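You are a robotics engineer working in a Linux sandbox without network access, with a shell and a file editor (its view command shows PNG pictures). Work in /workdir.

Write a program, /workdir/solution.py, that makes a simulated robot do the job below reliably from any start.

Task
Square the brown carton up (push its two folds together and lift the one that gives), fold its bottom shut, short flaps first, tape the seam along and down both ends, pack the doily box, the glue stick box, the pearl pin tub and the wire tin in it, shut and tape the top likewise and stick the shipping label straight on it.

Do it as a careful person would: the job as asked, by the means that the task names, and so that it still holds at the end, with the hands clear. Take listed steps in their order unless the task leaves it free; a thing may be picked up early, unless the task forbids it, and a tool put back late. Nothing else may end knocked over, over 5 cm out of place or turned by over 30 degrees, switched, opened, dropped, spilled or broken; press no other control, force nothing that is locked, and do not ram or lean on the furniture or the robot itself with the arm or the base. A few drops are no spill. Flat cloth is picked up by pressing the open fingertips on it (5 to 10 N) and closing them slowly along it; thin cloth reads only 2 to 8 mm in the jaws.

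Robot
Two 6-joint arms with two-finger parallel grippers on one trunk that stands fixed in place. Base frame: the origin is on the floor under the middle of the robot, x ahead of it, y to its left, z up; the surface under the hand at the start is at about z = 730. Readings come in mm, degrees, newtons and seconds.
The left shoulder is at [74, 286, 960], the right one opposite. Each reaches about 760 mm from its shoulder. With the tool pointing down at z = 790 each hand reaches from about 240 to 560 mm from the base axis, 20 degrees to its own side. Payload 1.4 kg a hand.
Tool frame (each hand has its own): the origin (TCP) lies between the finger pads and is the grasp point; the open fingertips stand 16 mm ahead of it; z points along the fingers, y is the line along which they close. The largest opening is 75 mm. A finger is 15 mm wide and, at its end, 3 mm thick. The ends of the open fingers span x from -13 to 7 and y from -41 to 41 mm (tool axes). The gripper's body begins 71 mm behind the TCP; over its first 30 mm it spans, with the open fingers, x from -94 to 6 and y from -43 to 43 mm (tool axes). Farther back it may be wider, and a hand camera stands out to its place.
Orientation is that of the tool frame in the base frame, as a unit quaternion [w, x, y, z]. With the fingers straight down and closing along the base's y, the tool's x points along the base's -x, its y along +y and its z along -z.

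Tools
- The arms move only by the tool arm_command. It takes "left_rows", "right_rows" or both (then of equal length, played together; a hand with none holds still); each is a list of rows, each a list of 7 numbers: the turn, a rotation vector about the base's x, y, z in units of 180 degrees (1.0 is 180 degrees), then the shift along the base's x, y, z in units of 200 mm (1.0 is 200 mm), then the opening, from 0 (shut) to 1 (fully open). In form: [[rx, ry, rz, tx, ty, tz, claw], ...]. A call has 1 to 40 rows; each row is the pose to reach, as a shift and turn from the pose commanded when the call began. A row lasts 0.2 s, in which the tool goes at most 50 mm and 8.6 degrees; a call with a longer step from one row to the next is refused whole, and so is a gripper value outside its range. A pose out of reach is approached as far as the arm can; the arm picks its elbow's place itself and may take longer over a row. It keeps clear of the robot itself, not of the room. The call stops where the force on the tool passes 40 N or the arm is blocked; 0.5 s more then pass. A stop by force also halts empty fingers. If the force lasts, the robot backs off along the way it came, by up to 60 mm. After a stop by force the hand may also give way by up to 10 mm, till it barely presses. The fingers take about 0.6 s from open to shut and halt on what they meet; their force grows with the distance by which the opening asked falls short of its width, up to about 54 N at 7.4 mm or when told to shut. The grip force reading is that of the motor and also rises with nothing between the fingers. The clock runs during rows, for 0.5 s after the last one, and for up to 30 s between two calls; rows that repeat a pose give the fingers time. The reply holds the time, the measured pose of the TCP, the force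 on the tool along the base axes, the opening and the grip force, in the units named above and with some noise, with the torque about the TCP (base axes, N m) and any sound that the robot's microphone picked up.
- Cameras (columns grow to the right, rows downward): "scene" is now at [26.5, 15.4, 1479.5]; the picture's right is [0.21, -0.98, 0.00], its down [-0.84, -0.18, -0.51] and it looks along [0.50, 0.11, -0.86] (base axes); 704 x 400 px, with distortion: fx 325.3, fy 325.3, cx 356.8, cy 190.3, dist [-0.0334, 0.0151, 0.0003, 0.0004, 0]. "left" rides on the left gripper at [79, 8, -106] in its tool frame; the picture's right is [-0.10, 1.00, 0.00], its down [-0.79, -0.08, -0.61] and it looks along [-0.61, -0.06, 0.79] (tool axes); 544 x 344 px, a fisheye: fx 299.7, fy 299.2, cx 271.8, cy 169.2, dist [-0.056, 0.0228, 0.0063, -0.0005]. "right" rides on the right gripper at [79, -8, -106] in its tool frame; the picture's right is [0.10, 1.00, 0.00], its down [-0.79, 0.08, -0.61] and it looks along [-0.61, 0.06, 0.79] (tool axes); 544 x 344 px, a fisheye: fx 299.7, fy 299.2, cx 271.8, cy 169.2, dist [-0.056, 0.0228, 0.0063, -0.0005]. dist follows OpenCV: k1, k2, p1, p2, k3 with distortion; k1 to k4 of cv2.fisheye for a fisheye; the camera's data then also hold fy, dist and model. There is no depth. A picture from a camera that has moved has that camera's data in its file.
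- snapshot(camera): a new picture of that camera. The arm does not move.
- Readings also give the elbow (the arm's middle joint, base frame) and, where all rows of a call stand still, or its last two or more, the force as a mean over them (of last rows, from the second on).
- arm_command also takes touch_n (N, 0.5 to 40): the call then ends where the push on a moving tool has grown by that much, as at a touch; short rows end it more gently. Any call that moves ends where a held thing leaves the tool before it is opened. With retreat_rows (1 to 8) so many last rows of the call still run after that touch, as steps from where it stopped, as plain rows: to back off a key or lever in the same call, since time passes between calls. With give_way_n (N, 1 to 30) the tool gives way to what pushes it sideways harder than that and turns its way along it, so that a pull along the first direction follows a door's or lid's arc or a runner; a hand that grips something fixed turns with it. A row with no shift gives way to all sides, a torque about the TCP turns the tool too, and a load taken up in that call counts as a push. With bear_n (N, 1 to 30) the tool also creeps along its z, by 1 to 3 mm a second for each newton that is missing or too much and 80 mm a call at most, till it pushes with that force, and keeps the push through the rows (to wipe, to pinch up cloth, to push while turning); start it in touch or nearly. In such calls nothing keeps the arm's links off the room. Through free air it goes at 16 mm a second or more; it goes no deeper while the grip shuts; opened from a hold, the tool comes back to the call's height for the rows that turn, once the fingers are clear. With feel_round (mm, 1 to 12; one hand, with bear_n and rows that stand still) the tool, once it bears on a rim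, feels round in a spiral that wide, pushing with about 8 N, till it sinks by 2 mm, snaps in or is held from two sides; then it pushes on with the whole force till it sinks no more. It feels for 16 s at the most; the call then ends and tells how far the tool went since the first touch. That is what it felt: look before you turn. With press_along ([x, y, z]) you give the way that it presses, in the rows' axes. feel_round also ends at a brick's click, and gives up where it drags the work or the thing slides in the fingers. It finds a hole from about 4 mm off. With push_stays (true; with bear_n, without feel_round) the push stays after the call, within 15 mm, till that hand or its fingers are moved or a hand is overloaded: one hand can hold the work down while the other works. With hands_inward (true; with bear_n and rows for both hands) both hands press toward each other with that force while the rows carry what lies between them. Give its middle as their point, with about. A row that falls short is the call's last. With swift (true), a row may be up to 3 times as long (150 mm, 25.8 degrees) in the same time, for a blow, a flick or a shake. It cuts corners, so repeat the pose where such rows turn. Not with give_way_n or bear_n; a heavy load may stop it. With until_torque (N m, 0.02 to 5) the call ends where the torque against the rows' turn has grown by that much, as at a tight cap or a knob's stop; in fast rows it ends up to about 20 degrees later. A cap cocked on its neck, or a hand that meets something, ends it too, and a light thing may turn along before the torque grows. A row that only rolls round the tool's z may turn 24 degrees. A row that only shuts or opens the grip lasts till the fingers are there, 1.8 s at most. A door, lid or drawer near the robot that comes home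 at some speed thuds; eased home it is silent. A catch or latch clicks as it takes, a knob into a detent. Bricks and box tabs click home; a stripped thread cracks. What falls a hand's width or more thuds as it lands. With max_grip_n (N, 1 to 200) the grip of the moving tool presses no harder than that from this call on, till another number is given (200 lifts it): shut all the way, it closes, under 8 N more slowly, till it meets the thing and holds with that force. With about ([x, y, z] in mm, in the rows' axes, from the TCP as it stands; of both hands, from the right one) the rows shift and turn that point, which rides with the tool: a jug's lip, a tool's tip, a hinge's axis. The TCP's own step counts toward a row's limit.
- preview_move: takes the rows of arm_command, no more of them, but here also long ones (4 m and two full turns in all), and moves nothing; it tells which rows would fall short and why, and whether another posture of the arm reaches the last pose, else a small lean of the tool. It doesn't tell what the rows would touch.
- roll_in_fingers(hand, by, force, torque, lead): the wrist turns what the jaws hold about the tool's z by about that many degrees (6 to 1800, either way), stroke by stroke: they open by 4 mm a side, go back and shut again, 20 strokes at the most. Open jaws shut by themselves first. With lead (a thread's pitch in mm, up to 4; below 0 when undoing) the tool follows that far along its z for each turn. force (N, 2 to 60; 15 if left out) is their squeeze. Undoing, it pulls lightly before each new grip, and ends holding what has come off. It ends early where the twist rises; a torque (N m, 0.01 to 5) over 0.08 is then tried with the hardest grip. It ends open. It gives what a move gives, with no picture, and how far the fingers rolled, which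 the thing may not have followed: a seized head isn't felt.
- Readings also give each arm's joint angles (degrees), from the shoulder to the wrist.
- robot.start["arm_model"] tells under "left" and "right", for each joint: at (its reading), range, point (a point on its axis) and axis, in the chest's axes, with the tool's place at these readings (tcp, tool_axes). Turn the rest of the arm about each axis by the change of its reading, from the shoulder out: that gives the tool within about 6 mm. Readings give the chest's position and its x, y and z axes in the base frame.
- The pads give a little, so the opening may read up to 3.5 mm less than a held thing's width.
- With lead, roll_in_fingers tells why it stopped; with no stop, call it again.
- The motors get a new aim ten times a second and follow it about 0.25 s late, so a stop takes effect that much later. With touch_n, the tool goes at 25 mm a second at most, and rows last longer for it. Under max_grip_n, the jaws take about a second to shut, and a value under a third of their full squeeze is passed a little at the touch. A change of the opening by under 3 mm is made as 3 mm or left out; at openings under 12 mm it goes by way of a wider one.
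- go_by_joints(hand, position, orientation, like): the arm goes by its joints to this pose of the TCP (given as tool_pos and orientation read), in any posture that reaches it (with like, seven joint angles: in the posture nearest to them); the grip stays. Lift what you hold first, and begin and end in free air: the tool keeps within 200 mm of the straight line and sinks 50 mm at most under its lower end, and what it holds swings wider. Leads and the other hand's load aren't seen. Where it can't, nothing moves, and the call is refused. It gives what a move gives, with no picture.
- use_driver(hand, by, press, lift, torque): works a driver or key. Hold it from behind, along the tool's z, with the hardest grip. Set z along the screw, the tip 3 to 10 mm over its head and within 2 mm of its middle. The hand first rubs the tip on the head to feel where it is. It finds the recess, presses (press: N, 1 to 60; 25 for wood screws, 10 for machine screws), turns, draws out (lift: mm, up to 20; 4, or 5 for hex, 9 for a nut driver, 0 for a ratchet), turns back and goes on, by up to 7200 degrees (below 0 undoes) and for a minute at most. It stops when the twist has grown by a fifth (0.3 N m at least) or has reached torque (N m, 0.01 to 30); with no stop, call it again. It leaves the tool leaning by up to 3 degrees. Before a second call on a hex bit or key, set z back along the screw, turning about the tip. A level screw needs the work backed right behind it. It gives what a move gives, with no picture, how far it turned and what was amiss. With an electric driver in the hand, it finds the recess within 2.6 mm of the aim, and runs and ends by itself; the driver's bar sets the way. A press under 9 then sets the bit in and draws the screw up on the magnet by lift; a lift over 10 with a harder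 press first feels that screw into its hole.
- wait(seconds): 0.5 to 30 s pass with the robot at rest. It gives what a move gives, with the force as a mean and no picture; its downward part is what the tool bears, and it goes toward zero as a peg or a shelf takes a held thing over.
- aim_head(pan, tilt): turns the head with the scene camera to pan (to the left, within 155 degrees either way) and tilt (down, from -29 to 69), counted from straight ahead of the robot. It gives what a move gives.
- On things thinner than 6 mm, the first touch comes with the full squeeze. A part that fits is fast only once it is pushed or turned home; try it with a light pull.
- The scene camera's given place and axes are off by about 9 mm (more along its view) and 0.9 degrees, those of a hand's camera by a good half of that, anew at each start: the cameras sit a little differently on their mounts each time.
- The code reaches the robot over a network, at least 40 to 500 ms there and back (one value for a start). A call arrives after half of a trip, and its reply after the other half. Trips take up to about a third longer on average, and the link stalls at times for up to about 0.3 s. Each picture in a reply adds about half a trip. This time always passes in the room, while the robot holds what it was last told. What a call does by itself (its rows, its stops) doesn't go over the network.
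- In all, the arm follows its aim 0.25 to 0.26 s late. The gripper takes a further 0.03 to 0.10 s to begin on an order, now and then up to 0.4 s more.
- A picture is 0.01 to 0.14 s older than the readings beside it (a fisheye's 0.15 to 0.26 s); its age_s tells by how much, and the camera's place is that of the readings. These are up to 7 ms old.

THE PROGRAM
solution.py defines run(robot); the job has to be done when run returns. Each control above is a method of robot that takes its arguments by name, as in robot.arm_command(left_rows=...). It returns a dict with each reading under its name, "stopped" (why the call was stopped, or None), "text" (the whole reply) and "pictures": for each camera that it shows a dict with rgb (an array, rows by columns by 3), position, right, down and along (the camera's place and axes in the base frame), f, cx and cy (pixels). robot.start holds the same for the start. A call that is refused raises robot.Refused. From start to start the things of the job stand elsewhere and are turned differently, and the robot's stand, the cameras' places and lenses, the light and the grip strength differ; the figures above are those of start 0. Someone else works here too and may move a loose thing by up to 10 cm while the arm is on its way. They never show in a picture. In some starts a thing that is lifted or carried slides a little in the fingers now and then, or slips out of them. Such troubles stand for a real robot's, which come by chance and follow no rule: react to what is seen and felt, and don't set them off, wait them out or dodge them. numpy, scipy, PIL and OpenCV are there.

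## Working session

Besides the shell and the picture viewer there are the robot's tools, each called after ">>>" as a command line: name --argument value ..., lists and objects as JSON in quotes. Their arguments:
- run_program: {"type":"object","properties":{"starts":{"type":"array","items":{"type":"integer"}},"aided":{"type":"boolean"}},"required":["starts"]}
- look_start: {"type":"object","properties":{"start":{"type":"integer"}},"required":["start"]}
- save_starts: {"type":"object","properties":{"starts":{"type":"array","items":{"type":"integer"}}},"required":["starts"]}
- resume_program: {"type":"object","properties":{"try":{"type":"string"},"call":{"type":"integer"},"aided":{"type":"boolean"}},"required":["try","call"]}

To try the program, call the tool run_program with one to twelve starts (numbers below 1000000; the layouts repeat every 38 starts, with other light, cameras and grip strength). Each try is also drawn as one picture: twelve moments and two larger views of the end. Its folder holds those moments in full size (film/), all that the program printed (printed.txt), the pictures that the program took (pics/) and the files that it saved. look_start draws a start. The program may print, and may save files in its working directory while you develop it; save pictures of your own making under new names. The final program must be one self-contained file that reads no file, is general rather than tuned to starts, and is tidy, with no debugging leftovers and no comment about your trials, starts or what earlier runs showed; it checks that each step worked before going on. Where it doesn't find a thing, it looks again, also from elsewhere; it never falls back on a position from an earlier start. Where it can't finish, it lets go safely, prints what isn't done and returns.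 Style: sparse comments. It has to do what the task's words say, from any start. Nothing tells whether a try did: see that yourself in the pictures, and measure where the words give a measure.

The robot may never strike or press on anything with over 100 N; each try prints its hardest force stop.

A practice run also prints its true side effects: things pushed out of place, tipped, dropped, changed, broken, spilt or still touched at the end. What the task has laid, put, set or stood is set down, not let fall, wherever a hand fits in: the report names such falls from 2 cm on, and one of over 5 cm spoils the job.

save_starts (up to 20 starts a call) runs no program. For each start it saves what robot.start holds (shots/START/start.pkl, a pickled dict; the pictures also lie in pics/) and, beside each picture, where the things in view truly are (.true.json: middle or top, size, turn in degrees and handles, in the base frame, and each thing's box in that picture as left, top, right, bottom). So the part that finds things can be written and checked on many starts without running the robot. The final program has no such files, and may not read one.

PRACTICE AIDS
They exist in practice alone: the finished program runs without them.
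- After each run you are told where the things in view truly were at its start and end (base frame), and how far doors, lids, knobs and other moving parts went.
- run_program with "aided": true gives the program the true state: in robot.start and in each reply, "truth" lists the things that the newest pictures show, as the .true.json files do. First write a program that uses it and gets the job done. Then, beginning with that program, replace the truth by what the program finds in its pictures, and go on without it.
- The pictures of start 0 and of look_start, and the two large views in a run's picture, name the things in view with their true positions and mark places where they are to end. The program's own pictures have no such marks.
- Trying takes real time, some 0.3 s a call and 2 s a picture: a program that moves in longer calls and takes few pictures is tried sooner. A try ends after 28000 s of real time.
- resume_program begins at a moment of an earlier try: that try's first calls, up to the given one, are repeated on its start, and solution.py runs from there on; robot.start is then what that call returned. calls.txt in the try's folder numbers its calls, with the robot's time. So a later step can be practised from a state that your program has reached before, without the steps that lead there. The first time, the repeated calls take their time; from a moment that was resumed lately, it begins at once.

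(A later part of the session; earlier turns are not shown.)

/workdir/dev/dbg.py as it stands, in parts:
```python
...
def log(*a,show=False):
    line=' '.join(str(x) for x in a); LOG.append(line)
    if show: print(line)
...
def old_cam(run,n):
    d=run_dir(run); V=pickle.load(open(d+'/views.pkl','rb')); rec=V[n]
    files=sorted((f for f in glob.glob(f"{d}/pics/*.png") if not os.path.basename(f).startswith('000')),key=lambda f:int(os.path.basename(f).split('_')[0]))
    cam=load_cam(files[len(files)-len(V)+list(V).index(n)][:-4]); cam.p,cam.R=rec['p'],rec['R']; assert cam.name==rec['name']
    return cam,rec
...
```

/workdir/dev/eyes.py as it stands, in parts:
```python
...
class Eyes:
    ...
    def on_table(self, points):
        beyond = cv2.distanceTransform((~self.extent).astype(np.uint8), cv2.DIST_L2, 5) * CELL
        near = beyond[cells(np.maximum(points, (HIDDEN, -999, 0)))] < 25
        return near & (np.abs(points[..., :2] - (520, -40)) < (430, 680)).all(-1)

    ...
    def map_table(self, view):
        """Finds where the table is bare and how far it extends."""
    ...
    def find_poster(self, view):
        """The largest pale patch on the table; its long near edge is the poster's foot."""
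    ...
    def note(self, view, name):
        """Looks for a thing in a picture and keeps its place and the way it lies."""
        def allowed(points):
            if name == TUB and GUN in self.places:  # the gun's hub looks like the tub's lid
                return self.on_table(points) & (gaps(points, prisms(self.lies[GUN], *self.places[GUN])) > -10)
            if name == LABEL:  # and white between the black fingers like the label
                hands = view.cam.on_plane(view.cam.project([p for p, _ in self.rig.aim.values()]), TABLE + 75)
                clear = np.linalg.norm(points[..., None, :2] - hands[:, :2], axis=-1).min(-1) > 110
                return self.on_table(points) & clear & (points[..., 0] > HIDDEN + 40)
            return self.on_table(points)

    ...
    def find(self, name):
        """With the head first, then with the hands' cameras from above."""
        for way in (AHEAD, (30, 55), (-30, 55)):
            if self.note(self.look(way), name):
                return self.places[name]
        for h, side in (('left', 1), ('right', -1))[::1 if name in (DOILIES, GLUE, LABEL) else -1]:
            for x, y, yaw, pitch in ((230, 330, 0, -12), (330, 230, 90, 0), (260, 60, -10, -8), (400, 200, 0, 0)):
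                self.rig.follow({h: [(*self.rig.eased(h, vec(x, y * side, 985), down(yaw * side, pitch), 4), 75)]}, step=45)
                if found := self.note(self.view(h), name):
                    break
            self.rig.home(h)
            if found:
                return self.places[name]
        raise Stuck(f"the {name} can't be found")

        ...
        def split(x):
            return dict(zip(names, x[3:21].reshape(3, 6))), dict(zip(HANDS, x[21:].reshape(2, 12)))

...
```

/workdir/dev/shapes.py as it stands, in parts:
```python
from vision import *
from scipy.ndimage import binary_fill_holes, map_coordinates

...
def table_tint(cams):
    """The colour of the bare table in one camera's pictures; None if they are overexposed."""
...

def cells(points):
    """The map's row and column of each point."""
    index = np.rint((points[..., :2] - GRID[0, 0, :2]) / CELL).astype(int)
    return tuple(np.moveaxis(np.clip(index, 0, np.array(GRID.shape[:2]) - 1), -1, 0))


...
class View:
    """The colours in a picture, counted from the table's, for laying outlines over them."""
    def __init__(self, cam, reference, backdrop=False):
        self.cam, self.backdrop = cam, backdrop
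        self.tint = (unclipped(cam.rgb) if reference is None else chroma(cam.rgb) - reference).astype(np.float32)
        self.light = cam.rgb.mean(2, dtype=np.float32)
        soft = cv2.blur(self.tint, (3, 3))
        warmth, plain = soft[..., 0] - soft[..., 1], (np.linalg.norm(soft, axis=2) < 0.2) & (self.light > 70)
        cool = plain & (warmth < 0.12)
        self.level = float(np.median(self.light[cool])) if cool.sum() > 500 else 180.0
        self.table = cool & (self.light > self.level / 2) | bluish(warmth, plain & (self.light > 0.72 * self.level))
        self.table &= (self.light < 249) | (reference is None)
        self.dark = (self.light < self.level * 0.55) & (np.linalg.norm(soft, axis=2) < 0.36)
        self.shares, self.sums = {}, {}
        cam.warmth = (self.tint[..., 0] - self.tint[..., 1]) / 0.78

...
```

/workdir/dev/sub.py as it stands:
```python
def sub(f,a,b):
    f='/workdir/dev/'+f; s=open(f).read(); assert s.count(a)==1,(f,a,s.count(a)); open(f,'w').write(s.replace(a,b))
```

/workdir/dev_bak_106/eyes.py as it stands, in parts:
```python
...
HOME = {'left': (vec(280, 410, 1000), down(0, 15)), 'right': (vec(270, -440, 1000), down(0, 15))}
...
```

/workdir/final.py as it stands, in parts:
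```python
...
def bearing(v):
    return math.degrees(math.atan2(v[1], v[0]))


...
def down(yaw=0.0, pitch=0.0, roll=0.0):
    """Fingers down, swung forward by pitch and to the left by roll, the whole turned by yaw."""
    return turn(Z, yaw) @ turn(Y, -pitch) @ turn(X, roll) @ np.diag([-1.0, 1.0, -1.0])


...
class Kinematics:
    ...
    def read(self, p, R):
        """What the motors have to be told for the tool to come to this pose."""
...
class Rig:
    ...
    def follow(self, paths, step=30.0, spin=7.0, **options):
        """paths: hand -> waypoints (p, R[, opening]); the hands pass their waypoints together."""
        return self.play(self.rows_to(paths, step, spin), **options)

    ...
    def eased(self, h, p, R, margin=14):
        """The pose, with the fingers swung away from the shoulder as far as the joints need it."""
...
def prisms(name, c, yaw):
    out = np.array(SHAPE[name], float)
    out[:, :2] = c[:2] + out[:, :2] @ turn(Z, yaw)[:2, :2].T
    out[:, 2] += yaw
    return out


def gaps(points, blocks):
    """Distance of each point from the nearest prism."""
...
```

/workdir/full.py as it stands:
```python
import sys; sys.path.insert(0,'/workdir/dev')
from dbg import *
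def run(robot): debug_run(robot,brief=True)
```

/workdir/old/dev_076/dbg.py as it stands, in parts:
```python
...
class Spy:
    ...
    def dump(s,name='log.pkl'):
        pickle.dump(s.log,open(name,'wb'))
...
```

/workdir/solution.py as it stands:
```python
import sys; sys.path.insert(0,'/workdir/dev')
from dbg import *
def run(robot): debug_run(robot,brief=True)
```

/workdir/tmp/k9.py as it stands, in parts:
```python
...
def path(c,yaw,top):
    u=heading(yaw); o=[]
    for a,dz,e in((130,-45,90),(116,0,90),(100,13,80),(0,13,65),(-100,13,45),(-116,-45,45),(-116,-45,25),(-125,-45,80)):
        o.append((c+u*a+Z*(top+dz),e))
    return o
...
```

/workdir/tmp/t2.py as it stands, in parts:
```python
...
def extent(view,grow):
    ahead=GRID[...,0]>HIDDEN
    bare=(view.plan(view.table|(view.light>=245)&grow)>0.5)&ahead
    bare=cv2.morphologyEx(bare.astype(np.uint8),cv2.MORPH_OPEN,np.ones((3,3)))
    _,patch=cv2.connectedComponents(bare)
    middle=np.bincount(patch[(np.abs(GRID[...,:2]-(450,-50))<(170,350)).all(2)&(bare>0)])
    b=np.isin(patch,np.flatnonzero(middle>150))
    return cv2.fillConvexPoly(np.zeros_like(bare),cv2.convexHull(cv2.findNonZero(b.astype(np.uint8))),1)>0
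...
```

View /workdir/tmp/a.png

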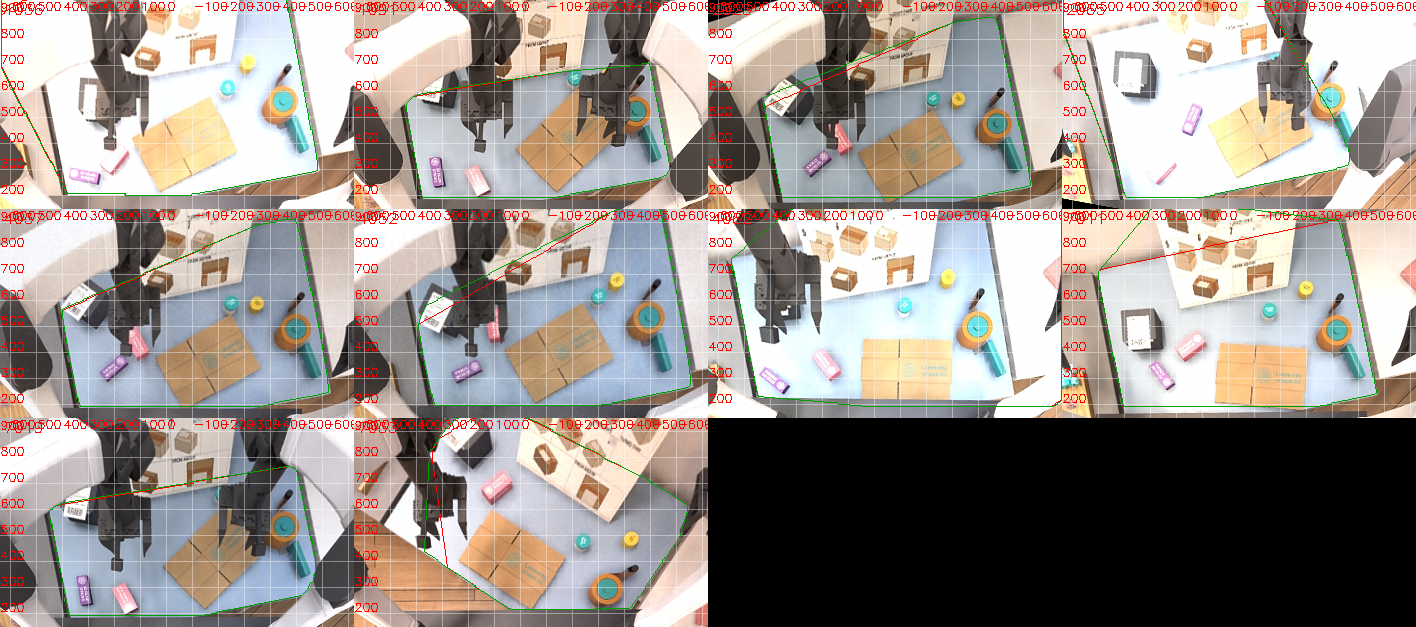

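```bash
cd /workdir; cp -r dev dev_bak_152; cd dev; python3 - <<'E'
from sub import sub
sub('shapes.py',"from scipy.ndimage import binary_fill_holes, map_coordinates","from scipy.ndimage import binary_fill_holes, distance_transform_edt, map_coordinates")
sub('shapes.py',"""        self.table &= (self.light < 249) | (reference is None)
""","""        if reference is not None:
            self.table &= self.light < 249
            self.table |= blown_out(self.light, self.table)
""")
sub('shapes.py',"""def cells(points):""","""def blown_out(light, table):
    \"\"\"The white pixels into which the table fades.\"\"\"
    unsure = cv2.erode(table.astype(np.uint8), np.ones((5, 5))) == 0
    closest = distance_transform_edt(unsure, return_distances=False, return_indices=True)
    return (light >= 249) & (light[tuple(closest)] > 236)


def cells(points):""")
sub('eyes.py',"""            if name == TUB and GUN in self.places:  # the gun's hub looks like the tub's lid
                return self.on_table(points) & (gaps(points, prisms(self.lies[GUN], *self.places[GUN])) > -10)""",
"""            if name == TUB and GUN in self.places:  # the gun's hub and handle have the colour of the tub's lid
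                return self.on_table(points) & (gaps(points, prisms(self.lies[GUN], *self.places[GUN])) > 8)""")
sub('eyes.py',"""            for x, y, yaw, pitch in ((230, 330, 0, -12), (330, 230, 90, 0), (260, 60, -10, -8), (400, 200, 0, 0)):
                self.rig.follow({h: [(*self.rig.eased(h, vec(x, y * side, 985), down(yaw * side, pitch), 4), 75)]}, step=45)
""","""            posts = [(vec(x, y * side, 985), down(yaw * side, pitch))
                     for x, y, yaw, pitch in ((230, 330, 0, -12), (330, 230, 90, 0), (260, 60, -10, -8), (400, 200, 0, 0))]
            if name in self.places and (last := self.places[name][0])[1] * side > 0:
                posts.insert(0, (np.maximum(last, (260, -999, 985)), down(bearing(last - self.rig.kin[h].base))))
            for post in posts:
                self.rig.follow({h: [(*self.rig.eased(h, *post, 4), 75)]}, step=45)
""")
E
cat > /workdir/tmp/t3.py <<'E'
import sys; sys.path.insert(0,sys.argv[1])
from dbg import *
out={}; T=0
for f in sorted(glob.glob('/workdir/runs/1[1-5][0-9]_*/log.txt')):
    run=f.split('/')[-2].replace('_start','_')
    m=re.search(r'@(\d+) locate shipping label',open(f).read())
    if not m or int(m[1])>140: continue
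    try: cam,rec=old_cam(run,int(m[1]))
    except Exception: continue
    if cam.name!='scene' or (cam.rgb.mean(2)>=249).mean()<0.004: continue
    t=table_tint([cam]); t0=time.time(); v=View(cam,t); T+=time.time()-t0
    e=Eyes(None); e.rig=type('R',(),dict(aim=dict(HOME)))(); e.map_table(v)
    for n in (FLAT,GUN,LABEL,*SIZE): e.note(v,n)
    if FLAT in e.places: e.find_poster(v)
    out[run]={n:np.r_[p[0][:2],p[1]] for n,p in e.places.items()}; out[run]['extent']=np.r_[e.extent.sum()/100,e.bare.sum()/100,0]
pickle.dump(out,open(sys.argv[2],'wb')); print(len(out),T/len(out))
E
cd /workdir/tmp; python3 t3.py /workdir/dev_bak_152 o.pkl & python3 t3.py /workdir/dev n.pkl; wait; python3 - <<'E'
import pickle,numpy as np
np.set_printoptions(precision=0,suppress=True)
o,n=(pickle.load(open(f'/workdir/tmp/{k}.pkl','rb')) for k in 'on')
for r in o:
    for k in {*o[r],*n[r]}:
        a,b=o[r].get(k),n[r].get(k)
        if a is None or b is None or np.abs(a-b).max()>3: print(r,k,a,b)
E
```

```text
87 0.02623935951583687
87 0.032678902834311296
111_22 glue stick box [333. 223.  30.] [ 333.  223. -150.]
116_31 glue stick box [346. 421.  -9.] [346. 421. 171.]
152_7033 extent [340. 221.   0.] [370. 248.   0.]
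152_7033 glue stick box None [726. 382.  32.]
```

```bash
cp /workdir/full.py /workdir/solution.py
```

```text
(no output)
```

>>> run_program --starts '[7033,7021,7022,7023,7024,7025,7026,7027,7028,7029,7030,7031]' --aided true

```text
start 7033: the program ran to its end; ended at 1085 s after 620 calls; force stops 0; side effects: none; picture: runs/153_start7033/film.png
truly, at the start (base frame, mm): doily box middle [642.0, 86.0, 746.0], turned -51.0 degrees; brown carton inside top [388.0, 114.0, 803.0], turned -124.0 degrees; glue stick box middle [723.0, 376.0, 741.0], turned -149.0 degrees; pearl pin tub middle [433.0, -229.0, 747.0], turned -12.0 degrees; wire tin middle [445.0, -408.0, 743.0], turned 155.0 degrees; shipping label middle [781.0, 204.0, 805.0], turned -135.0 degrees; brown carton left bottom flap middle [374.0, 160.0, 738.0], turned to 0.0 degrees (shut 90.0, open 0.0); brown carton front bottom flap middle [354.0, 137.0, 732.0], turned to 0.0 degrees (shut 90.0, open 0.0); brown carton left wall middle [438.0, 117.0, 738.0], turned to 2.0 degrees (shut 90.0, open 0.0); brown carton back bottom flap middle [275.0, 21.0, 741.0], turned to 0.0 degrees (shut 90.0, open 0.0); brown carton left top flap middle [502.0, 73.0, 738.0], turned to 0.0 degrees (shut 90.0, open 0.0); teal tape gun middle [215.0, -301.0, 759.0], turned -24.0 degrees; brown carton front top flap middle [488.0, 46.0, 732.0], turned to 0.0 degrees (shut 90.0, open 0.0); brown carton back wall middle [343.0, -24.0, 741.0], turned to 178.0 degrees (shut 90.0, open 0.0); brown carton right bottom flap middle [262.0, -6.0, 734.0], turned to -0.0 degrees (shut 90.0, open 0.0); brown carton right wall middle [326.0, -49.0, 734.0], turned to 2.0 degrees (shut 90.0, open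 0.0)
truly, at the end (base frame, mm): brown carton middle [470.0, -17.0, 777.0], turned -57.0 degrees; brown carton inside top [410.0, -56.0, 738.0], turned -57.0 degrees; shipping label middle [390.0, -67.0, 826.0], turned -149.0 degrees; teal tape gun middle [414.0, -320.0, 759.0], turned 63.0 degrees; brown carton right top flap middle [447.0, -115.0, 819.0], turned to 89.9 degrees (shut 90.0, open 0.0); brown carton back wall middle [354.0, -101.0, 777.0], turned to 92.7 degrees (shut 90.0, open 0.0); brown carton back top flap middle [384.0, -81.0, 823.0], turned to 90.1 degrees (shut 90.0, open 0.0); brown carton right wall middle [468.0, -144.0, 777.0], turned to 87.3 degrees (shut 90.0, open 0.0); brown carton left wall middle [356.0, 26.0, 777.0], turned to 87.3 degrees (shut 90.0, open 0.0)
truly, parts that move: brown carton left bottom flap turns from 90 (shut) to 0 (open) degrees: 0 at the start, -5.1 to 99.2 on the way, 89.7 at the end; brown carton front bottom flap turns from 90 (shut) to 0 (open) degrees: 0 at the start, -0.4 to 90.4 on the way, 90 at the end; brown carton left wall turns from 90 (shut) to 0 (open) degrees: 2 at the start, 2 to 135 on the way, 87.3 at the end; brown carton back bottom flap turns from 90 (shut) to 0 (open) degrees: 0 at the start, -1.2 to 90.3 on the way, 90 at the end; brown carton left top flap turns from 90 (shut) to 0 (open) degrees: 0 at the start, -5.6 to 98.9 on the way, 89.9 at the end; brown carton front top flap turns from 90 (shut) to 0 (open) degrees: 0 at the start, -1.3 to 90.3 on the way, 90.2 at the end; brown carton back wall turns from 90 (shut) to 0 (open) degrees: 178 at the start, 45 to 178 on the way, 92.7 at the end; brown carton right bottom flap turns from 90 (shut) to 0 (open) degrees: -0 at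 the start, -0 to 157.9 on the way, 89.7 at the end
@295 taped [0.99, 1.0, 1.0] 0.3s
@575 taped [0.96, 1.0, 1.0] 0.4s
  ~ label -2.9356689453125 1.049168975069252
== done call 620 t1084 c[470, -17, 777] y-57 t90 bbf=90 btf=90 fbf=90 ftf=90 lbf=90 ltf=90 lw=87 rbf=90 rtf=90 | doily -17,-5,23 y9 t0 | glue 1,58,18 y15 t0 | pearl 4,7,56 y-12 t0 | wire -47,-4,52 y46 t0 | shipping -5,-23,96 y88 t0

start 7021: the program ran to its end; ended at 1040 s after 597 calls; force stops 0; side effects: none; picture: runs/153_start7021/film.png
truly, at the start (base frame, mm): brown carton middle [281.0, 27.0, 732.0], turned -70.0 degrees; doily box middle [400.0, 227.0, 746.0], turned 68.0 degrees; brown carton inside top [244.0, 14.0, 803.0], turned -70.0 degrees; glue stick box middle [227.0, 381.0, 741.0], turned 26.0 degrees; pearl pin tub middle [546.0, -166.0, 747.0], turned -32.0 degrees; wire tin middle [660.0, -282.0, 743.0], turned -63.0 degrees; shipping label middle [500.0, 349.0, 805.0], turned -70.0 degrees; teal tape gun middle [406.0, -374.0, 759.0], turned 28.0 degrees; brown carton left top flap middle [344.0, 82.0, 738.0], turned to 0.0 degrees (shut 90.0, open 0.0); brown carton left wall middle [271.0, 55.0, 738.0], turned to 2.0 degrees (shut 90.0, open 0.0); brown carton front top flap middle [358.0, 55.0, 732.0], turned to 0.0 degrees (shut 90.0, open 0.0); label feeder middle [524.0, 358.0, 767.0], turned -70.0 degrees; brown carton left bottom flap middle [198.0, 29.0, 738.0], turned to 0.0 degrees (shut 90.0, open 0.0); brown carton front bottom flap middle [205.0, -1.0, 732.0], turned to 0.0 degrees (shut 90.0, open 0.0); brown carton back top flap middle [405.0, -77.0, 741.0], turned to 0.0 degrees (shut 90.0, open 0.0); brown carton right bottom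 flap middle [266.0, -159.0, 734.0], turned to -0.0 degrees (shut 90.0, open 0.0)
truly, at the end (base frame, mm): brown carton middle [482.0, -13.0, 777.0], turned -51.0 degrees; shipping label middle [411.0, -73.0, 826.0], turned -140.0 degrees; teal tape gun middle [405.0, -375.0, 759.0], turned 29.0 degrees; doily ruffle middle [179.0, 610.0, 769.0], turned 31.0 degrees; ribbon bow middle [284.0, 630.0, 762.0], turned 101.0 degrees; label feeder middle [524.0, 358.0, 767.0], turned -70.0 degrees; doily ruffle middle [245.0, 710.0, 769.0], turned -63.0 degrees; pick board middle [171.0, 652.0, 743.0], turned -79.0 degrees; brown carton back wall middle [374.0, -108.0, 777.0], turned to 92.7 degrees (shut 90.0, open 0.0); brown carton back top flap middle [402.0, -86.0, 823.0], turned to 90.1 degrees (shut 90.0, open 0.0); brown carton right top flap middle [468.0, -113.0, 819.0], turned to 89.9 degrees (shut 90.0, open 0.0); brown carton right wall middle [492.0, -140.0, 777.0], turned to 87.3 degrees (shut 90.0, open 0.0)
truly, parts that move: brown carton left top flap turns from 90 (shut) to 0 (open) degrees: 0 at the start, -5.3 to 98.1 on the way, 89.9 at the end; brown carton left wall turns from 90 (shut) to 0 (open) degrees: 2 at the start, 2 to 135 on the way, 87.3 at the end; brown carton front top flap turns from 90 (shut) to 0 (open) degrees: 0 at the start, -1.9 to 90.3 on the way, 90.2 at the end; brown carton left bottom flap turns from 90 (shut) to 0 (open) degrees: 0 at the start, -4.8 to 98.2 on the way, 89.7 at the end; brown carton front bottom flap turns from 90 (shut) to 0 (open) degrees: 0 at the start, -0.1 to 90.4 on the way, 90 at the end; brown carton back top flap turns from 90 (shut) to 0 (open) degrees: 0 at the start, -1.7 to 90.4 on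 the way, 90.1 at the end; brown carton right bottom flap turns from 90 (shut) to 0 (open) degrees: -0 at the start, -0 to 161.2 on the way, 89.7 at the end; brown carton back bottom flap turns from 90 (shut) to 0 (open) degrees: 0 at the start, -1.3 to 90.3 on the way, 90 at the end
@291 taped [1.0, 1.0, 1.0] 0.3s
  #325 stow:201<pack:241  L [334.2 423.5 910.3] F[-2.2 -1.  -0.3] o27.2  stopped in row 6 (left hand): the held thing left the tool; the commanded pose is now the measured one 
!! #325 Upset stopped in row 6 (left hand): the held thing left the tool; the commanded pose is now the measured one stow:201<pack:241
  #343 stow:205<pack:241 {'touch_n': 8} L [379.5   4.3 766.2] F[ 0.8 -0.4  3.8] o39.2   {'the left forearm leant on something, up to 8 N': ''}
  #344 stow:209<pack:241 {'max_grip_n': 200} L [381.3   2.3 764.9] F[ 0.  -0.9  1.9] o48.2   {'the left forearm leant on something, up to 8 N': ''}
  #345 stow:211<pack:241  L [356.9 -16.3 949.7] F[-0.8  0.9 -0.2] o48.2   {'the left forearm leant on something, up to 6 N': ''}
  #359 pick:85<take:64  L [322.9 311.2 787.6] F[0.1 0.5 0. ] o38.4  stopped in row 3 (left hand): the held thing left the tool; the commanded pose is now the measured one 
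!! #359 Upset stopped in row 3 (left hand): the held thing left the tool; the commanded pose is now the measured one pick:85<take:64
@545 taped [1.0, 1.0, 1.0] 0.4s
  ~ label -0.987762451171875 0.984533702677747
== done call 597 t1040 c[482, -13, 777] y-51 t90 bbf=90 btf=90 fbf=90 ftf=90 lbf=90 ltf=90 lw=87 rbf=90 rtf=90 | doily -21,-8,23 y5 t0 | glue -15,51,18 y7 t0 | pearl 1,-1,56 y47 t0 | wire -54,-6,52 y46 t0 | shipping -1,-21,96 y-89 t0

start 7022: the program ran to its end; ended at 1081 s after 600 calls; force stops 0; side effects: none; picture: runs/153_start7022/film.png
truly, at the start (base frame, mm): brown carton middle [395.0, -155.0, 732.0], turned -84.0 degrees; doily box middle [451.0, 204.0, 746.0], turned 25.0 degrees; brown carton inside top [356.0, -159.0, 803.0], turned -84.0 degrees; glue stick box middle [444.0, 50.0, 741.0], turned 54.0 degrees; pearl pin tub middle [577.0, -211.0, 747.0], turned 112.0 degrees; wire tin middle [680.0, -352.0, 743.0], turned -2.0 degrees; shipping label middle [649.0, 278.0, 805.0], turned -116.0 degrees; brown carton front bottom flap middle [314.0, -164.0, 732.0], turned to 0.0 degrees (shut 90.0, open 0.0); brown carton back bottom flap middle [330.0, -303.0, 741.0], turned to 0.0 degrees (shut 90.0, open 0.0); brown carton left bottom flap middle [315.0, -134.0, 738.0], turned to 0.0 degrees (shut 90.0, open 0.0); brown carton back wall middle [410.0, -294.0, 741.0], turned to 178.0 degrees (shut 90.0, open 0.0); brown carton left wall middle [392.0, -125.0, 738.0], turned to 2.0 degrees (shut 90.0, open 0.0); brown carton front top flap middle [476.0, -146.0, 732.0], turned to 0.0 degrees (shut 90.0, open 0.0); brown carton back top flap middle [491.0, -285.0, 741.0], turned to 0.0 degrees (shut 90.0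, open 0.0); brown carton left top flap middle [469.0, -117.0, 738.0], turned to 0.0 degrees (shut 90.0, open 0.0); teal tape gun middle [507.0, -485.0, 759.0], turned 21.0 degrees
truly, at the end (base frame, mm): brown carton middle [482.0, -21.0, 777.0], turned -54.0 degrees; shipping label middle [407.0, -73.0, 826.0], turned -144.0 degrees; doily ruffle middle [285.0, 504.0, 769.0], turned 31.0 degrees; doily ruffle middle [202.0, 488.0, 769.0], turned -16.0 degrees; ribbon bow middle [390.0, 524.0, 762.0], turned 101.0 degrees; doily ruffle middle [268.0, 588.0, 769.0], turned -110.0 degrees; doily ruffle middle [186.0, 572.0, 769.0], turned -157.0 degrees; pick board middle [277.0, 546.0, 743.0], turned -79.0 degrees; doily ruffle middle [351.0, 604.0, 769.0], turned -63.0 degrees; teal tape gun middle [508.0, -486.0, 759.0], turned 21.0 degrees; brown carton back wall middle [370.0, -111.0, 777.0], turned to 92.7 degrees (shut 90.0, open 0.0); brown carton back top flap middle [399.0, -90.0, 823.0], turned to 90.1 degrees (shut 90.0, open 0.0); brown carton right top flap middle [464.0, -121.0, 819.0], turned to 89.9 degrees (shut 90.0, open 0.0); brown carton right wall middle [487.0, -149.0, 777.0], turned to 87.3 degrees (shut 90.0, open 0.0)
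truly, parts that move: brown carton front bottom flap turns from 90 (shut) to 0 (open) degrees: 0 at the start, -0.1 to 90.4 on the way, 90 at the end; brown carton back bottom flap turns from 90 (shut) to 0 (open) degrees: 0 at the start, -1.4 to 90.3 on the way, 90 at the end; brown carton left bottom flap turns from 90 (shut) to 0 (open) degrees: 0 at the start, -5.3 to 99 on the way, 89.7 at the end; brown carton back wall turns from 90 (shut) to 0 (open) degrees: 178 at the start, 45 to 178 on the way, 92.7 at the end; brown carton left wall turns from 90 (shut) to 0 (open) degrees: 2 at the start, 2 to 135 on the way, 87.3 at the end; brown carton front top flap turns from 90 (shut) to 0 (open) degrees: 0 at the start, -2.1 to 90.3 on the way, 90.2 at the end; brown carton back top flap turns from 90 (shut) to 0 (open) degrees: 0 at the start, -0.8 to 90.3 on the way, 90.1 at the end; brown carton left top flap turns from 90 (shut) to 0 (open) degrees: 0 at the start, -5.4 to 97.8 on the way, 89.8 at the end
@270 taped [1.0, 1.0, 1.0] 0.3s
  #307 stow:205<pack:241 {'touch_n': 8} L [375.9  27.8 766. ] F[-2.1  0.   6.1] o39.0   {'the left forearm leant on something, up to 5 N': ''}
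  #308 stow:209<pack:241 {'max_grip_n': 200} L [375.3  27.3 767.2] F[-0.6 -1.1  0.1] o48.3   {'the left forearm leant on something, up to 5 N': ''}
  #441 HEARD thud tape:180<tape_seam:191
  #441 tape:180<tape_seam:191  R [ 545.4 -361.4 1009.9] F[0.8 1.1 0.1] o0.0  stopped in row 14 (right hand): the held thing left the tool; the commanded pose is now the measured one 
!! #441 Upset stopped in row 14 (right hand): the held thing left the tool; the commanded pose is now the measured one tape:180<tape_seam:191
@546 taped [1.0, 1.0, 1.0] 0.4s
  ~ label 0.0 1.010387811634349
== done call 600 t1081 c[482, -21, 777] y-54 t90 bbf=90 btf=90 fbf=90 ftf=90 lbf=90 ltf=90 lw=87 rbf=90 rtf=90 | doily -17,-6,23 y7 t0 | glue -14,49,18 y6 t0 | pearl 1,-1,56 y19 t0 | wire -51,-9,52 y-50 t0 | shipping -5,-20,96 y-90 t0

start 7023: the program ran to its end; ended at 974 s after 573 calls; force stops 0; side effects: none; picture: runs/153_start7023/film.png
truly, at the start (base frame, mm): brown carton middle [317.0, 5.0, 732.0], turned -68.0 degrees; doily box middle [319.0, 233.0, 746.0], turned -16.0 degrees; brown carton inside top [280.0, -10.0, 803.0], turned -68.0 degrees; glue stick box middle [342.0, 420.0, 741.0], turned -10.0 degrees; pearl pin tub middle [580.0, -155.0, 747.0], turned -61.0 degrees; wire tin middle [561.0, -241.0, 743.0], turned 132.0 degrees; shipping label middle [493.0, 332.0, 805.0], turned -81.0 degrees; brown carton back wall middle [370.0, -124.0, 741.0], turned to 178.0 degrees (shut 90.0, open 0.0); brown carton back bottom flap middle [294.0, -155.0, 741.0], turned to 0.0 degrees (shut 90.0, open 0.0); brown carton back top flap middle [445.0, -94.0, 741.0], turned to 0.0 degrees (shut 90.0, open 0.0); brown carton front bottom flap middle [242.0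, -26.0, 732.0], turned to 0.0 degrees (shut 90.0, open 0.0); brown carton left wall middle [306.0, 33.0, 738.0], turned to 2.0 degrees (shut 90.0, open 0.0); brown carton left bottom flap middle [234.0, 4.0, 738.0], turned to 0.0 degrees (shut 90.0, open 0.0); brown carton front top flap middle [392.0, 36.0, 732.0], turned to 0.0 degrees (shut 90.0, open 0.0); brown carton left top flap middle [377.0, 62.0, 738.0], turned to 0.0 degrees (shut 90.0, open 0.0); teal tape gun middle [436.0, -415.0, 759.0], turned 21.0 degrees
truly, at the end (base frame, mm): brown carton middle [479.0, -11.0, 777.0], turned -55.0 degrees; brown carton inside top [420.0, -52.0, 738.0], turned -55.0 degrees; shipping label middle [402.0, -64.0, 826.0], turned -146.0 degrees; doily ruffle middle [214.0, 574.0, 769.0], turned 31.0 degrees; ribbon bow middle [320.0, 595.0, 762.0], turned 101.0 degrees; doily ruffle middle [132.0, 558.0, 769.0], turned -16.0 degrees; teal tape gun middle [435.0, -415.0, 759.0], turned 21.0 degrees; doily ruffle middle [198.0, 659.0, 769.0], turned -110.0 degrees; pick board middle [206.0, 617.0, 743.0], turned -79.0 degrees; doily ruffle middle [280.0, 675.0, 769.0], turned -63.0 degrees; label feeder middle [519.0, 336.0, 767.0], turned -81.0 degrees; brown carton back wall middle [365.0, -99.0, 777.0], turned to 92.7 degrees (shut 90.0, open 0.0); brown carton right top flap middle [458.0, -110.0, 819.0], turned to 89.9 degrees (shut 90.0, open 0.0); brown carton back top flap middle [394.0, -78.0, 823.0], turned to 90.1 degrees (shut 90.0, open 0.0); brown carton right wall middle [480.0, -138.0, 777.0], turned to 87.3 degrees (shut 90.0, open 0.0); brown carton left wall middle [363.0, 28.0, 777.0], turned to 87.3 degrees (shut 90.0, open 0.0)
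truly, parts that move: brown carton back wall turns from 90 (shut) to 0 (open) degrees: 178 at the start, 45 to 178 on the way, 92.7 at the end; brown carton back bottom flap turns from 90 (shut) to 0 (open) degrees: 0 at the start, -1.3 to 90.3 on the way, 90 at the end; brown carton back top flap turns from 90 (shut) to 0 (open) degrees: 0 at the start, -2.7 to 90.3 on the way, 90.1 at the end; brown carton front bottom flap turns from 90 (shut) to 0 (open) degrees: 0 at the start, -0.5 to 90.4 on the way, 90 at the end; brown carton left wall turns from 90 (shut) to 0 (open) degrees: 2 at the start, 2 to 135 on the way, 87.3 at the end; brown carton left bottom flap turns from 90 (shut) to 0 (open) degrees: 0 at the start, -5.1 to 98.4 on the way, 89.7 at the end; brown carton front top flap turns from 90 (shut) to 0 (open) degrees: 0 at the start, -3.4 to 90.4 on the way, 90.2 at the end; brown carton left top flap turns from 90 (shut) to 0 (open) degrees: 0 at the start, -5.2 to 97.7 on the way, 89.9 at the end
!! #179 Upset the pearl pin tub has moved confirm:140<take:62
@311 taped [1.0, 1.0, 1.0] 0.3s
@523 taped [1.0, 1.0, 1.0] 0.3s
  ~ label -2.3613739013671875 0.9966528162511542
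== done call 573 t974 c[479, -11, 777] y-55 t90 bbf=90 btf=90 fbf=90 ftf=90 lbf=90 ltf=90 lw=87 rbf=90 rtf=90 | doily -20,-7,23 y9 t0 | glue 5,55,18 y10 t0 | pearl 1,-0,56 y67 t0 | wire -49,-9,52 y58 t0 | shipping -4,-22,96 y89 t0

start 7024: the program ran to its end; ended at 1025 s after 561 calls; force stops 0; side effects: none; picture: runs/153_start7024/film.png
truly, at the start (base frame, mm): brown carton middle [306.0, 61.0, 732.0], turned -82.0 degrees; doily box middle [437.0, 261.0, 746.0], turned 166.0 degrees; brown carton inside top [267.0, 56.0, 803.0], turned -82.0 degrees; glue stick box middle [296.0, 402.0, 741.0], turned -3.0 degrees; pearl pin tub middle [534.0, -91.0, 747.0], turned -68.0 degrees; wire tin middle [616.0, -209.0, 743.0], turned -31.0 degrees; shipping label middle [527.0, 411.0, 805.0], turned -93.0 degrees; teal tape gun middle [440.0, -343.0, 759.0], turned 15.0 degrees; brown carton left wall middle [302.0, 91.0, 738.0], turned to 2.0 degrees (shut 90.0, open 0.0); brown carton left top flap middle [379.0, 102.0, 738.0], turned to 0.0 degrees (shut 90.0, open 0.0); brown carton left bottom flap middle [225.0, 80.0, 738.0], turned to 0.0 degrees (shut 90.0, open 0.0); brown carton front top flap middle [387.0, 73.0, 732.0], turned to 0.0 degrees (shut 90.0, open 0.0); brown carton front bottom flap middle [226.0, 50.0, 732.0], turned to 0.0 degrees (shut 90.0, open 0.0); label feeder middle [553.0, 410.0, 767.0], turned -93.0 degrees; brown carton right wall middle [330.0, -107.0, 734.0], turned to 2.0 degrees (shut 90.0, open 0.0); brown carton right bottom flap middle [254.0, -118.0, 734.0], turned to -0.0 degrees (shut 90.0, open 0.0)
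truly, at the end (base frame, mm): brown carton middle [475.0, -10.0, 777.0], turned -53.0 degrees; brown carton inside top [418.0, -54.0, 738.0], turned -53.0 degrees; shipping label middle [400.0, -66.0, 825.0], turned -144.0 degrees; doily ruffle middle [214.0, 645.0, 769.0], turned 31.0 degrees; teal tape gun middle [437.0, -342.0, 759.0], turned 16.0 degrees; doily ruffle middle [132.0, 629.0, 769.0], turned -16.0 degrees; ribbon bow middle [320.0, 665.0, 762.0], turned 101.0 degrees; label feeder middle [553.0, 410.0, 767.0], turned -93.0 degrees; pick board middle [206.0, 687.0, 743.0], turned -79.0 degrees; doily ruffle middle [198.0, 729.0, 769.0], turned -110.0 degrees; brown carton back wall middle [365.0, -102.0, 777.0], turned to 92.7 degrees (shut 90.0, open 0.0); brown carton back top flap middle [393.0, -81.0, 823.0], turned to 90.1 degrees (shut 90.0, open 0.0); brown carton right top flap middle [459.0, -110.0, 819.0], turned to 89.9 degrees (shut 90.0, open 0.0); brown carton right wall middle [481.0, -137.0, 777.0], turned to 87.3 degrees (shut 90.0, open 0.0)
truly, parts that move: brown carton left wall turns from 90 (shut) to 0 (open) degrees: 2 at the start, 2 to 135 on the way, 87.3 at the end; brown carton left top flap turns from 90 (shut) to 0 (open) degrees: 0 at the start, -5.5 to 98.8 on the way, 89.8 at the end; brown carton left bottom flap turns from 90 (shut) to 0 (open) degrees: 0 at the start, -5.2 to 97.6 on the way, 89.7 at the end; brown carton front top flap turns from 90 (shut) to 0 (open) degrees: 0 at the start, -1.4 to 90.3 on the way, 90.2 at the end; brown carton front bottom flap turns from 90 (shut) to 0 (open) degrees: 0 at the start, -0.5 to 90.4 on the way, 90 at the end; brown carton right wall turns from 90 (shut) to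 0 (open) degrees: 2 at the start, 2 to 89.9 on the way, 87.3 at the end; brown carton right bottom flap turns from 90 (shut) to 0 (open) degrees: -0 at the start, -0 to 161.1 on the way, 89.7 at the end; brown carton back top flap turns from 90 (shut) to 0 (open) degrees: 0 at the start, -1 to 90.3 on the way, 90.1 at the end
@282 taped [1.0, 1.0, 1.0] 0.3s
  #319 stow:205<pack:241 {'touch_n': 8} L [380.9  29.4 769.5] F[ 1.9 -3.3  3.8] o39.3  stopped in row 12 (left hand): touch [line] {'the left forearm leant on something, up to 7 N': ''}
@507 taped [1.0, 1.0, 1.0] 0.3s
  ~ label -2.516876220703125 1.0041551246537397
== done call 561 t1025 c[475, -10, 777] y-53 t90 bbf=90 btf=90 fbf=90 ftf=90 lbf=90 ltf=90 lw=87 rbf=90 rtf=90 | doily -17,-8,23 y8 t0 | glue -16,50,18 y8 t0 | pearl 1,-2,56 y6 t0 | wire -51,-9,52 y88 t0 | shipping -4,-22,95 y89 t0

start 7025: the program ran to its end; ended at 952 s after 534 calls; force stops 0; side effects: none; picture: runs/153_start7025/film.png
truly, at the start (base frame, mm): doily box middle [418.0, 181.0, 746.0], turned -30.0 degrees; brown carton inside top [274.0, -2.0, 803.0], turned -103.0 degrees; glue stick box middle [312.0, 272.0, 741.0], turned 128.0 degrees; pearl pin tub middle [550.0, -273.0, 747.0], turned 76.0 degrees; wire tin middle [639.0, -374.0, 743.0], turned 36.0 degrees; shipping label middle [563.0, 295.0, 805.0], turned -100.0 degrees; brown carton back top flap middle [360.0, -165.0, 741.0], turned to 0.0 degrees (shut 90.0, open 0.0); brown carton back wall middle [281.0, -147.0, 741.0], turned to 178.0 degrees (shut 90.0, open 0.0); brown carton front top flap middle [392.0, -29.0, 732.0], turned to 0.0 degrees (shut 90.0, open 0.0); brown carton left wall middle [319.0, 19.0, 738.0], turned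 to 2.0 degrees (shut 90.0, open 0.0); brown carton left bottom flap middle [244.0, 36.0, 738.0], turned to 0.0 degrees (shut 90.0, open 0.0); brown carton back bottom flap middle [202.0, -129.0, 741.0], turned to 0.0 degrees (shut 90.0, open 0.0); brown carton left top flap middle [394.0, 1.0, 738.0], turned to 0.0 degrees (shut 90.0, open 0.0); brown carton front bottom flap middle [233.0, 7.0, 732.0], turned to 0.0 degrees (shut 90.0, open 0.0); teal tape gun middle [436.0, -485.0, 759.0], turned 21.0 degrees; label feeder middle [588.0, 290.0, 767.0], turned -100.0 degrees
truly, at the end (base frame, mm): brown carton middle [467.0, -19.0, 777.0], turned -57.0 degrees; shipping label middle [388.0, -65.0, 825.0], turned -148.0 degrees; doily ruffle middle [214.0, 504.0, 769.0], turned 31.0 degrees; ribbon bow middle [320.0, 524.0, 762.0], turned 101.0 degrees; doily ruffle middle [132.0, 488.0, 769.0], turned -16.0 degrees; doily ruffle middle [280.0, 604.0, 769.0], turned -63.0 degrees; doily ruffle middle [198.0, 588.0, 769.0], turned -110.0 degrees; pick board middle [206.0, 546.0, 743.0], turned -79.0 degrees; teal tape gun middle [433.0, -484.0, 759.0], turned 22.0 degrees; label feeder middle [588.0, 290.0, 767.0], turned -100.0 degrees; brown carton right top flap middle [443.0, -117.0, 819.0], turned to 89.8 degrees (shut 90.0, open 0.0); brown carton back wall middle [350.0, -103.0, 777.0], turned to 92.7 degrees (shut 90.0, open 0.0); brown carton back top flap middle [379.0, -83.0, 823.0], turned to 90.1 degrees (shut 90.0, open 0.0); brown carton right wall middle [463.0, -147.0, 777.0], turned to 87.3 degrees (shut 90.0, open 0.0); brown carton left wall middle [352.0, 24.0, 777.0], turned to 87.3 degrees (shut 90.0, open 0.0)
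truly, parts that move: brown carton back top flap turns from 90 (shut) to 0 (open) degrees: 0 at the start, -1.4 to 90.3 on the way, 90.1 at the end; brown carton back wall turns from 90 (shut) to 0 (open) degrees: 178 at the start, 45 to 178 on the way, 92.7 at the end; brown carton front top flap turns from 90 (shut) to 0 (open) degrees: 0 at the start, -1.8 to 90.3 on the way, 90.1 at the end; brown carton left wall turns from 90 (shut) to 0 (open) degrees: 2 at the start, 2 to 135 on the way, 87.3 at the end; brown carton left bottom flap turns from 90 (shut) to 0 (open) degrees: 0 at the start, -5.4 to 99.8 on the way, 89.7 at the end; brown carton back bottom flap turns from 90 (shut) to 0 (open) degrees: 0 at the start, -1.3 to 90.3 on the way, 90 at the end; brown carton left top flap turns from 90 (shut) to 0 (open) degrees: 0 at the start, -5.8 to 96.3 on the way, 89.8 at the end; brown carton front bottom flap turns from 90 (shut) to 0 (open) degrees: 0 at the start, 0 to 90.4 on the way, 90 at the end
@255 taped [1.0, 1.0, 1.0] 0.3s
  #292 stow:205<pack:241 {'touch_n': 8} L [376.8  11.8 766.3] F[-2.3  1.4  2.4] o39.2   {'the left forearm leant on something, up to 7 N': ''}
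  #293 stow:209<pack:241 {'max_grip_n': 200} L [378.2  10.  765.6] F[-0.5  1.1  0.7] o48.2   {'the left forearm leant on something, up to 5 N': ''}
@480 taped [1.0, 1.0, 1.0] 0.3s
  ~ label -2.8624038696289062 0.9873614958448753
== done call 534 t952 c[467, -19, 777] y-57 t90 bbf=90 btf=90 fbf=90 ftf=90 lbf=90 ltf=90 lw=87 rbf=90 rtf=90 | doily -15,-2,23 y9 t0 | glue -14,57,18 y9 t0 | pearl 4,5,56 y-11 t0 | wire -47,-3,52 y21 t0 | shipping -8,-20,95 y89 t0

start 7026: the program ran to its end; ended at 1162 s after 552 calls; force stops 0; side effects: none; picture: runs/153_start7026/film.png
truly, at the start (base frame, mm): brown carton middle [304.0, -42.0, 732.0], turned -91.0 degrees; doily box middle [317.0, 188.0, 746.0], turned 38.0 degrees; brown carton inside top [264.0, -41.0, 803.0], turned -91.0 degrees; glue stick box middle [257.0, 385.0, 741.0], turned 52.0 degrees; pearl pin tub middle [527.0, -98.0, 747.0], turned -37.0 degrees; wire tin middle [637.0, -257.0, 743.0], turned 45.0 degrees; shipping label middle [512.0, 351.0, 805.0], turned -84.0 degrees; teal tape gun middle [411.0, -377.0, 759.0], turned 25.0 degrees; label feeder middle [538.0, 354.0, 767.0], turned -84.0 degrees; brown carton left wall middle [305.0, -12.0, 738.0], turned to 2.0 degrees (shut 90.0, open 0.0); brown carton left top flap middle [382.0, -13.0, 738.0], turned to 0.0 degrees (shut 90.0, open 0.0); brown carton left bottom flap middle [227.0, -10.0, 738.0], turned to 0.0 degrees (shut 90.0, open 0.0); brown carton right wall middle [301.0, -212.0, 734.0], turned to 2.0 degrees (shut 90.0, open 0.0); brown carton right bottom flap middle [224.0, -211.0, 734.0], turned to -0.0 degrees (shut 90.0, open 0.0); brown carton front top flap middle [385.0, -43.0, 732.0],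 turned to 0.0 degrees (shut 90.0, open 0.0); brown carton right top flap middle [379.0, -213.0, 734.0], turned to -0.0 degrees (shut 90.0, open 0.0)
truly, at the end (base frame, mm): brown carton middle [471.0, -5.0, 777.0], turned -51.0 degrees; shipping label middle [393.0, -61.0, 825.0], turned -141.0 degrees; teal tape gun middle [409.0, -377.0, 759.0], turned 25.0 degrees; doily ruffle middle [179.0, 610.0, 769.0], turned 31.0 degrees; ribbon bow middle [284.0, 630.0, 762.0], turned 101.0 degrees; label feeder middle [538.0, 354.0, 767.0], turned -84.0 degrees; pick board middle [171.0, 652.0, 743.0], turned -79.0 degrees; doily ruffle middle [245.0, 710.0, 769.0], turned -63.0 degrees; doily ruffle middle [162.0, 694.0, 769.0], turned -110.0 degrees; brown carton back wall middle [363.0, -100.0, 777.0], turned to 92.7 degrees (shut 90.0, open 0.0); brown carton back top flap middle [391.0, -78.0, 823.0], turned to 90.1 degrees (shut 90.0, open 0.0); brown carton right top flap middle [457.0, -105.0, 819.0], turned to 90.2 degrees (shut 90.0, open 0.0); brown carton right wall middle [480.0, -132.0, 777.0], turned to 87.3 degrees (shut 90.0, open 0.0); brown carton left wall middle [353.0, 27.0, 777.0], turned to 87.3 degrees (shut 90.0, open 0.0)
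truly, parts that move: brown carton left wall turns from 90 (shut) to 0 (open) degrees: 2 at the start, 2 to 135 on the way, 87.3 at the end; brown carton left top flap turns from 90 (shut) to 0 (open) degrees: 0 at the start, -6.2 to 97.8 on the way, 89.8 at the end; brown carton left bottom flap turns from 90 (shut) to 0 (open) degrees: 0 at the start, -5.9 to 98.5 on the way, 89.7 at the end; brown carton right wall turns from 90 (shut) to 0 (open) degrees: 2 at the start, 2 to 90.7 on the way, 87.3 at the end; brown carton right bottom flap turns from 90 (shut) to 0 (open) degrees: -0 at the start, -0 to 160.9 on the way, 89.7 at the end; brown carton front top flap turns from 90 (shut) to 0 (open) degrees: 0 at the start, -1.3 to 90.3 on the way, 90.2 at the end; brown carton right top flap turns from 90 (shut) to 0 (open) degrees: -0 at the start, -0.5 to 158.6 on the way, 90.2 at the end; brown carton back wall turns from 90 (shut) to 0 (open) degrees: 178 at the start, 45 to 178 on the way, 92.7 at the end
  #193 set_down:146<relocate:165  R [ 637.6 -261.3  785.2] F[-2.3  0.7 -1.1] o19.5  stopped in row 1 (right hand): the held thing left the tool; the commanded pose is now the measured one 
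!! #193 Upset stopped in row 1 (right hand): the held thing left the tool; the commanded pose is now the measured one set_down:146<relocate:165
@287 taped [1.0, 1.0, 1.0] 0.3s
@499 taped [1.0, 1.0, 1.0] 0.4s
  ~ label -0.9240493774414062 1.0008079409048938
== done call 552 t1162 c[471, -5, 777] y-51 t90 bbf=90 btf=90 fbf=90 ftf=90 lbf=90 ltf=90 lw=87 rbf=90 rtf=90 | doily -24,-9,23 y6 t0 | glue -18,47,18 y6 t0 | pearl -3,-2,56 y-70 t0 | wire -58,-7,52 y-9 t0 | shipping -9,-24,95 y-90 t0

start 7027: the program ran to its end; ended at 1027 s after 554 calls; force stops 0; side effects: none; picture: runs/153_start7027/film.png
truly, at the start (base frame, mm): brown carton middle [431.0, -73.0, 732.0], turned -81.0 degrees; doily box middle [439.0, 168.0, 746.0], turned -38.0 degrees; brown carton inside top [392.0, -79.0, 803.0], turned -81.0 degrees; glue stick box middle [353.0, 294.0, 741.0], turned 138.0 degrees; pearl pin tub middle [680.0, -191.0, 747.0], turned -45.0 degrees; wire tin middle [763.0, -317.0, 743.0], turned 114.0 degrees; shipping label middle [593.0, 283.0, 805.0], turned -83.0 degrees; brown carton back bottom flap middle [372.0, -224.0, 741.0], turned to 0.0 degrees (shut 90.0, open 0.0); brown carton back wall middle [452.0, -212.0, 741.0], turned to 178.0 degrees (shut 90.0, open 0.0); brown carton front bottom flap middle [351.0, -86.0, 732.0], turned to 0.0 degrees (shut 90.0, open 0.0); brown carton left bottom flap middle [350.0, -55.0, 738.0], turned to 0.0 degrees (shut 90.0, open 0.0); brown carton left wall middle [427.0, -44.0, 738.0], turned to 2.0 degrees (shut 90.0, open 0.0); brown carton back top flap middle [533.0, -199.0, 741.0], turned to 0.0 degrees (shut 90.0, open 0.0); brown carton front top flap middle [512.0, -61.0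, 732.0], turned to 0.0 degrees (shut 90.0, open 0.0); brown carton left top flap middle [503.0, -32.0, 738.0], turned to 0.0 degrees (shut 90.0, open 0.0); teal tape gun middle [538.0, -452.0, 759.0], turned 23.0 degrees
truly, at the end (base frame, mm): brown carton middle [335.0, 179.0, 777.0], turned -62.0 degrees; doily box middle [246.0, 159.0, 753.0], turned -61.0 degrees; brown carton inside top [271.0, 145.0, 738.0], turned -62.0 degrees; glue stick box middle [301.0, 177.0, 748.0], turned 119.0 degrees; pearl pin tub middle [261.0, 137.0, 786.0], turned -160.0 degrees; shipping label middle [593.0, 283.0, 805.0], turned -83.0 degrees; doily ruffle middle [238.0, 523.0, 769.0], turned -16.0 degrees; doily ruffle middle [320.0, 539.0, 769.0], turned 31.0 degrees; brown carton left top flap middle [243.0, 201.0, 820.0], turned to 88.6 degrees (shut 90.0, open 0.0); brown carton front top flap middle [310.0, 166.0, 845.0], turned to 51.8 degrees (shut 90.0, open 0.0); brown carton left wall middle [224.0, 232.0, 777.0], turned to 87.3 degrees (shut 90.0, open 0.0); ribbon bow middle [426.0, 559.0, 762.0], turned 101.0 degrees; doily ruffle middle [221.0, 607.0, 769.0], turned -157.0 degrees; doily ruffle middle [304.0, 623.0, 769.0], turned -110.0 degrees; pick board middle [312.0, 581.0, 743.0], turned -79.0 degrees; brown carton back top flap middle [237.0, 119.0, 845.0], turned to 53.1 degrees (shut 90.0, open 0.0)
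truly, parts that move: brown carton back bottom flap turns from 90 (shut) to 0 (open) degrees: 0 at the start, -1.4 to 90.4 on the way, 90 at the end; brown carton back wall turns from 90 (shut) to 0 (open) degrees: 178 at the start, 45 to 178 on the way, 92.7 at the end; brown carton front bottom flap turns from 90 (shut) to 0 (open) degrees: 0 at the start, -0.1 to 90.5 on the way, 90 at the end; brown carton left bottom flap turns from 90 (shut) to 0 (open) degrees: 0 at the start, -4.9 to 97 on the way, 89.7 at the end; brown carton left wall turns from 90 (shut) to 0 (open) degrees: 2 at the start, 2 to 135 on the way, 87.3 at the end; brown carton back top flap turns from 90 (shut) to 0 (open) degrees: 0 at the start, -0.6 to 90.4 on the way, 53.1 at the end; brown carton front top flap turns from 90 (shut) to 0 (open) degrees: 0 at the start, -1.3 to 90.4 on the way, 51.8 at the end; brown carton left top flap turns from 90 (shut) to 0 (open) degrees: 0 at the start, -5.1 to 96.6 on the way, 88.6 at the end
@270 taped [1.0, 1.0, 1.0] 0.3s
  #324 stow:201<pack:241  L [323.8 200.3 892.3] F[-1.6  0.8 -1. ] o42.5  stopped in row 4 (left hand): the held thing left the tool; the commanded pose is now the measured one 
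!! #324 Upset stopped in row 4 (left hand): the held thing left the tool; the commanded pose is now the measured one stow:201<pack:241
  #359 HEARD thud stow:201<pack:241
  #359 stow:201<pack:241  R [ 418.9 -312.7  953.7] F[ 2.6 -0.2  0.7] o36.7  stopped in row 8 (right hand): the held thing left the tool; the commanded pose is now the measured one 
!! #359 Upset stopped in row 8 (right hand): the held thing left the tool; the commanded pose is now the measured one stow:201<pack:241
!! #515 Upset the carton doesn't stand as it should standing:71<tape_seam:194
!! #519 Upset the carton doesn't stand as it should standing:71<tape_seam:186
!! #523 Upset the carton doesn't stand as it should standing:71<tape_seam:186
!! #527 Upset the carton doesn't stand as it should standing:71<tape_seam:186
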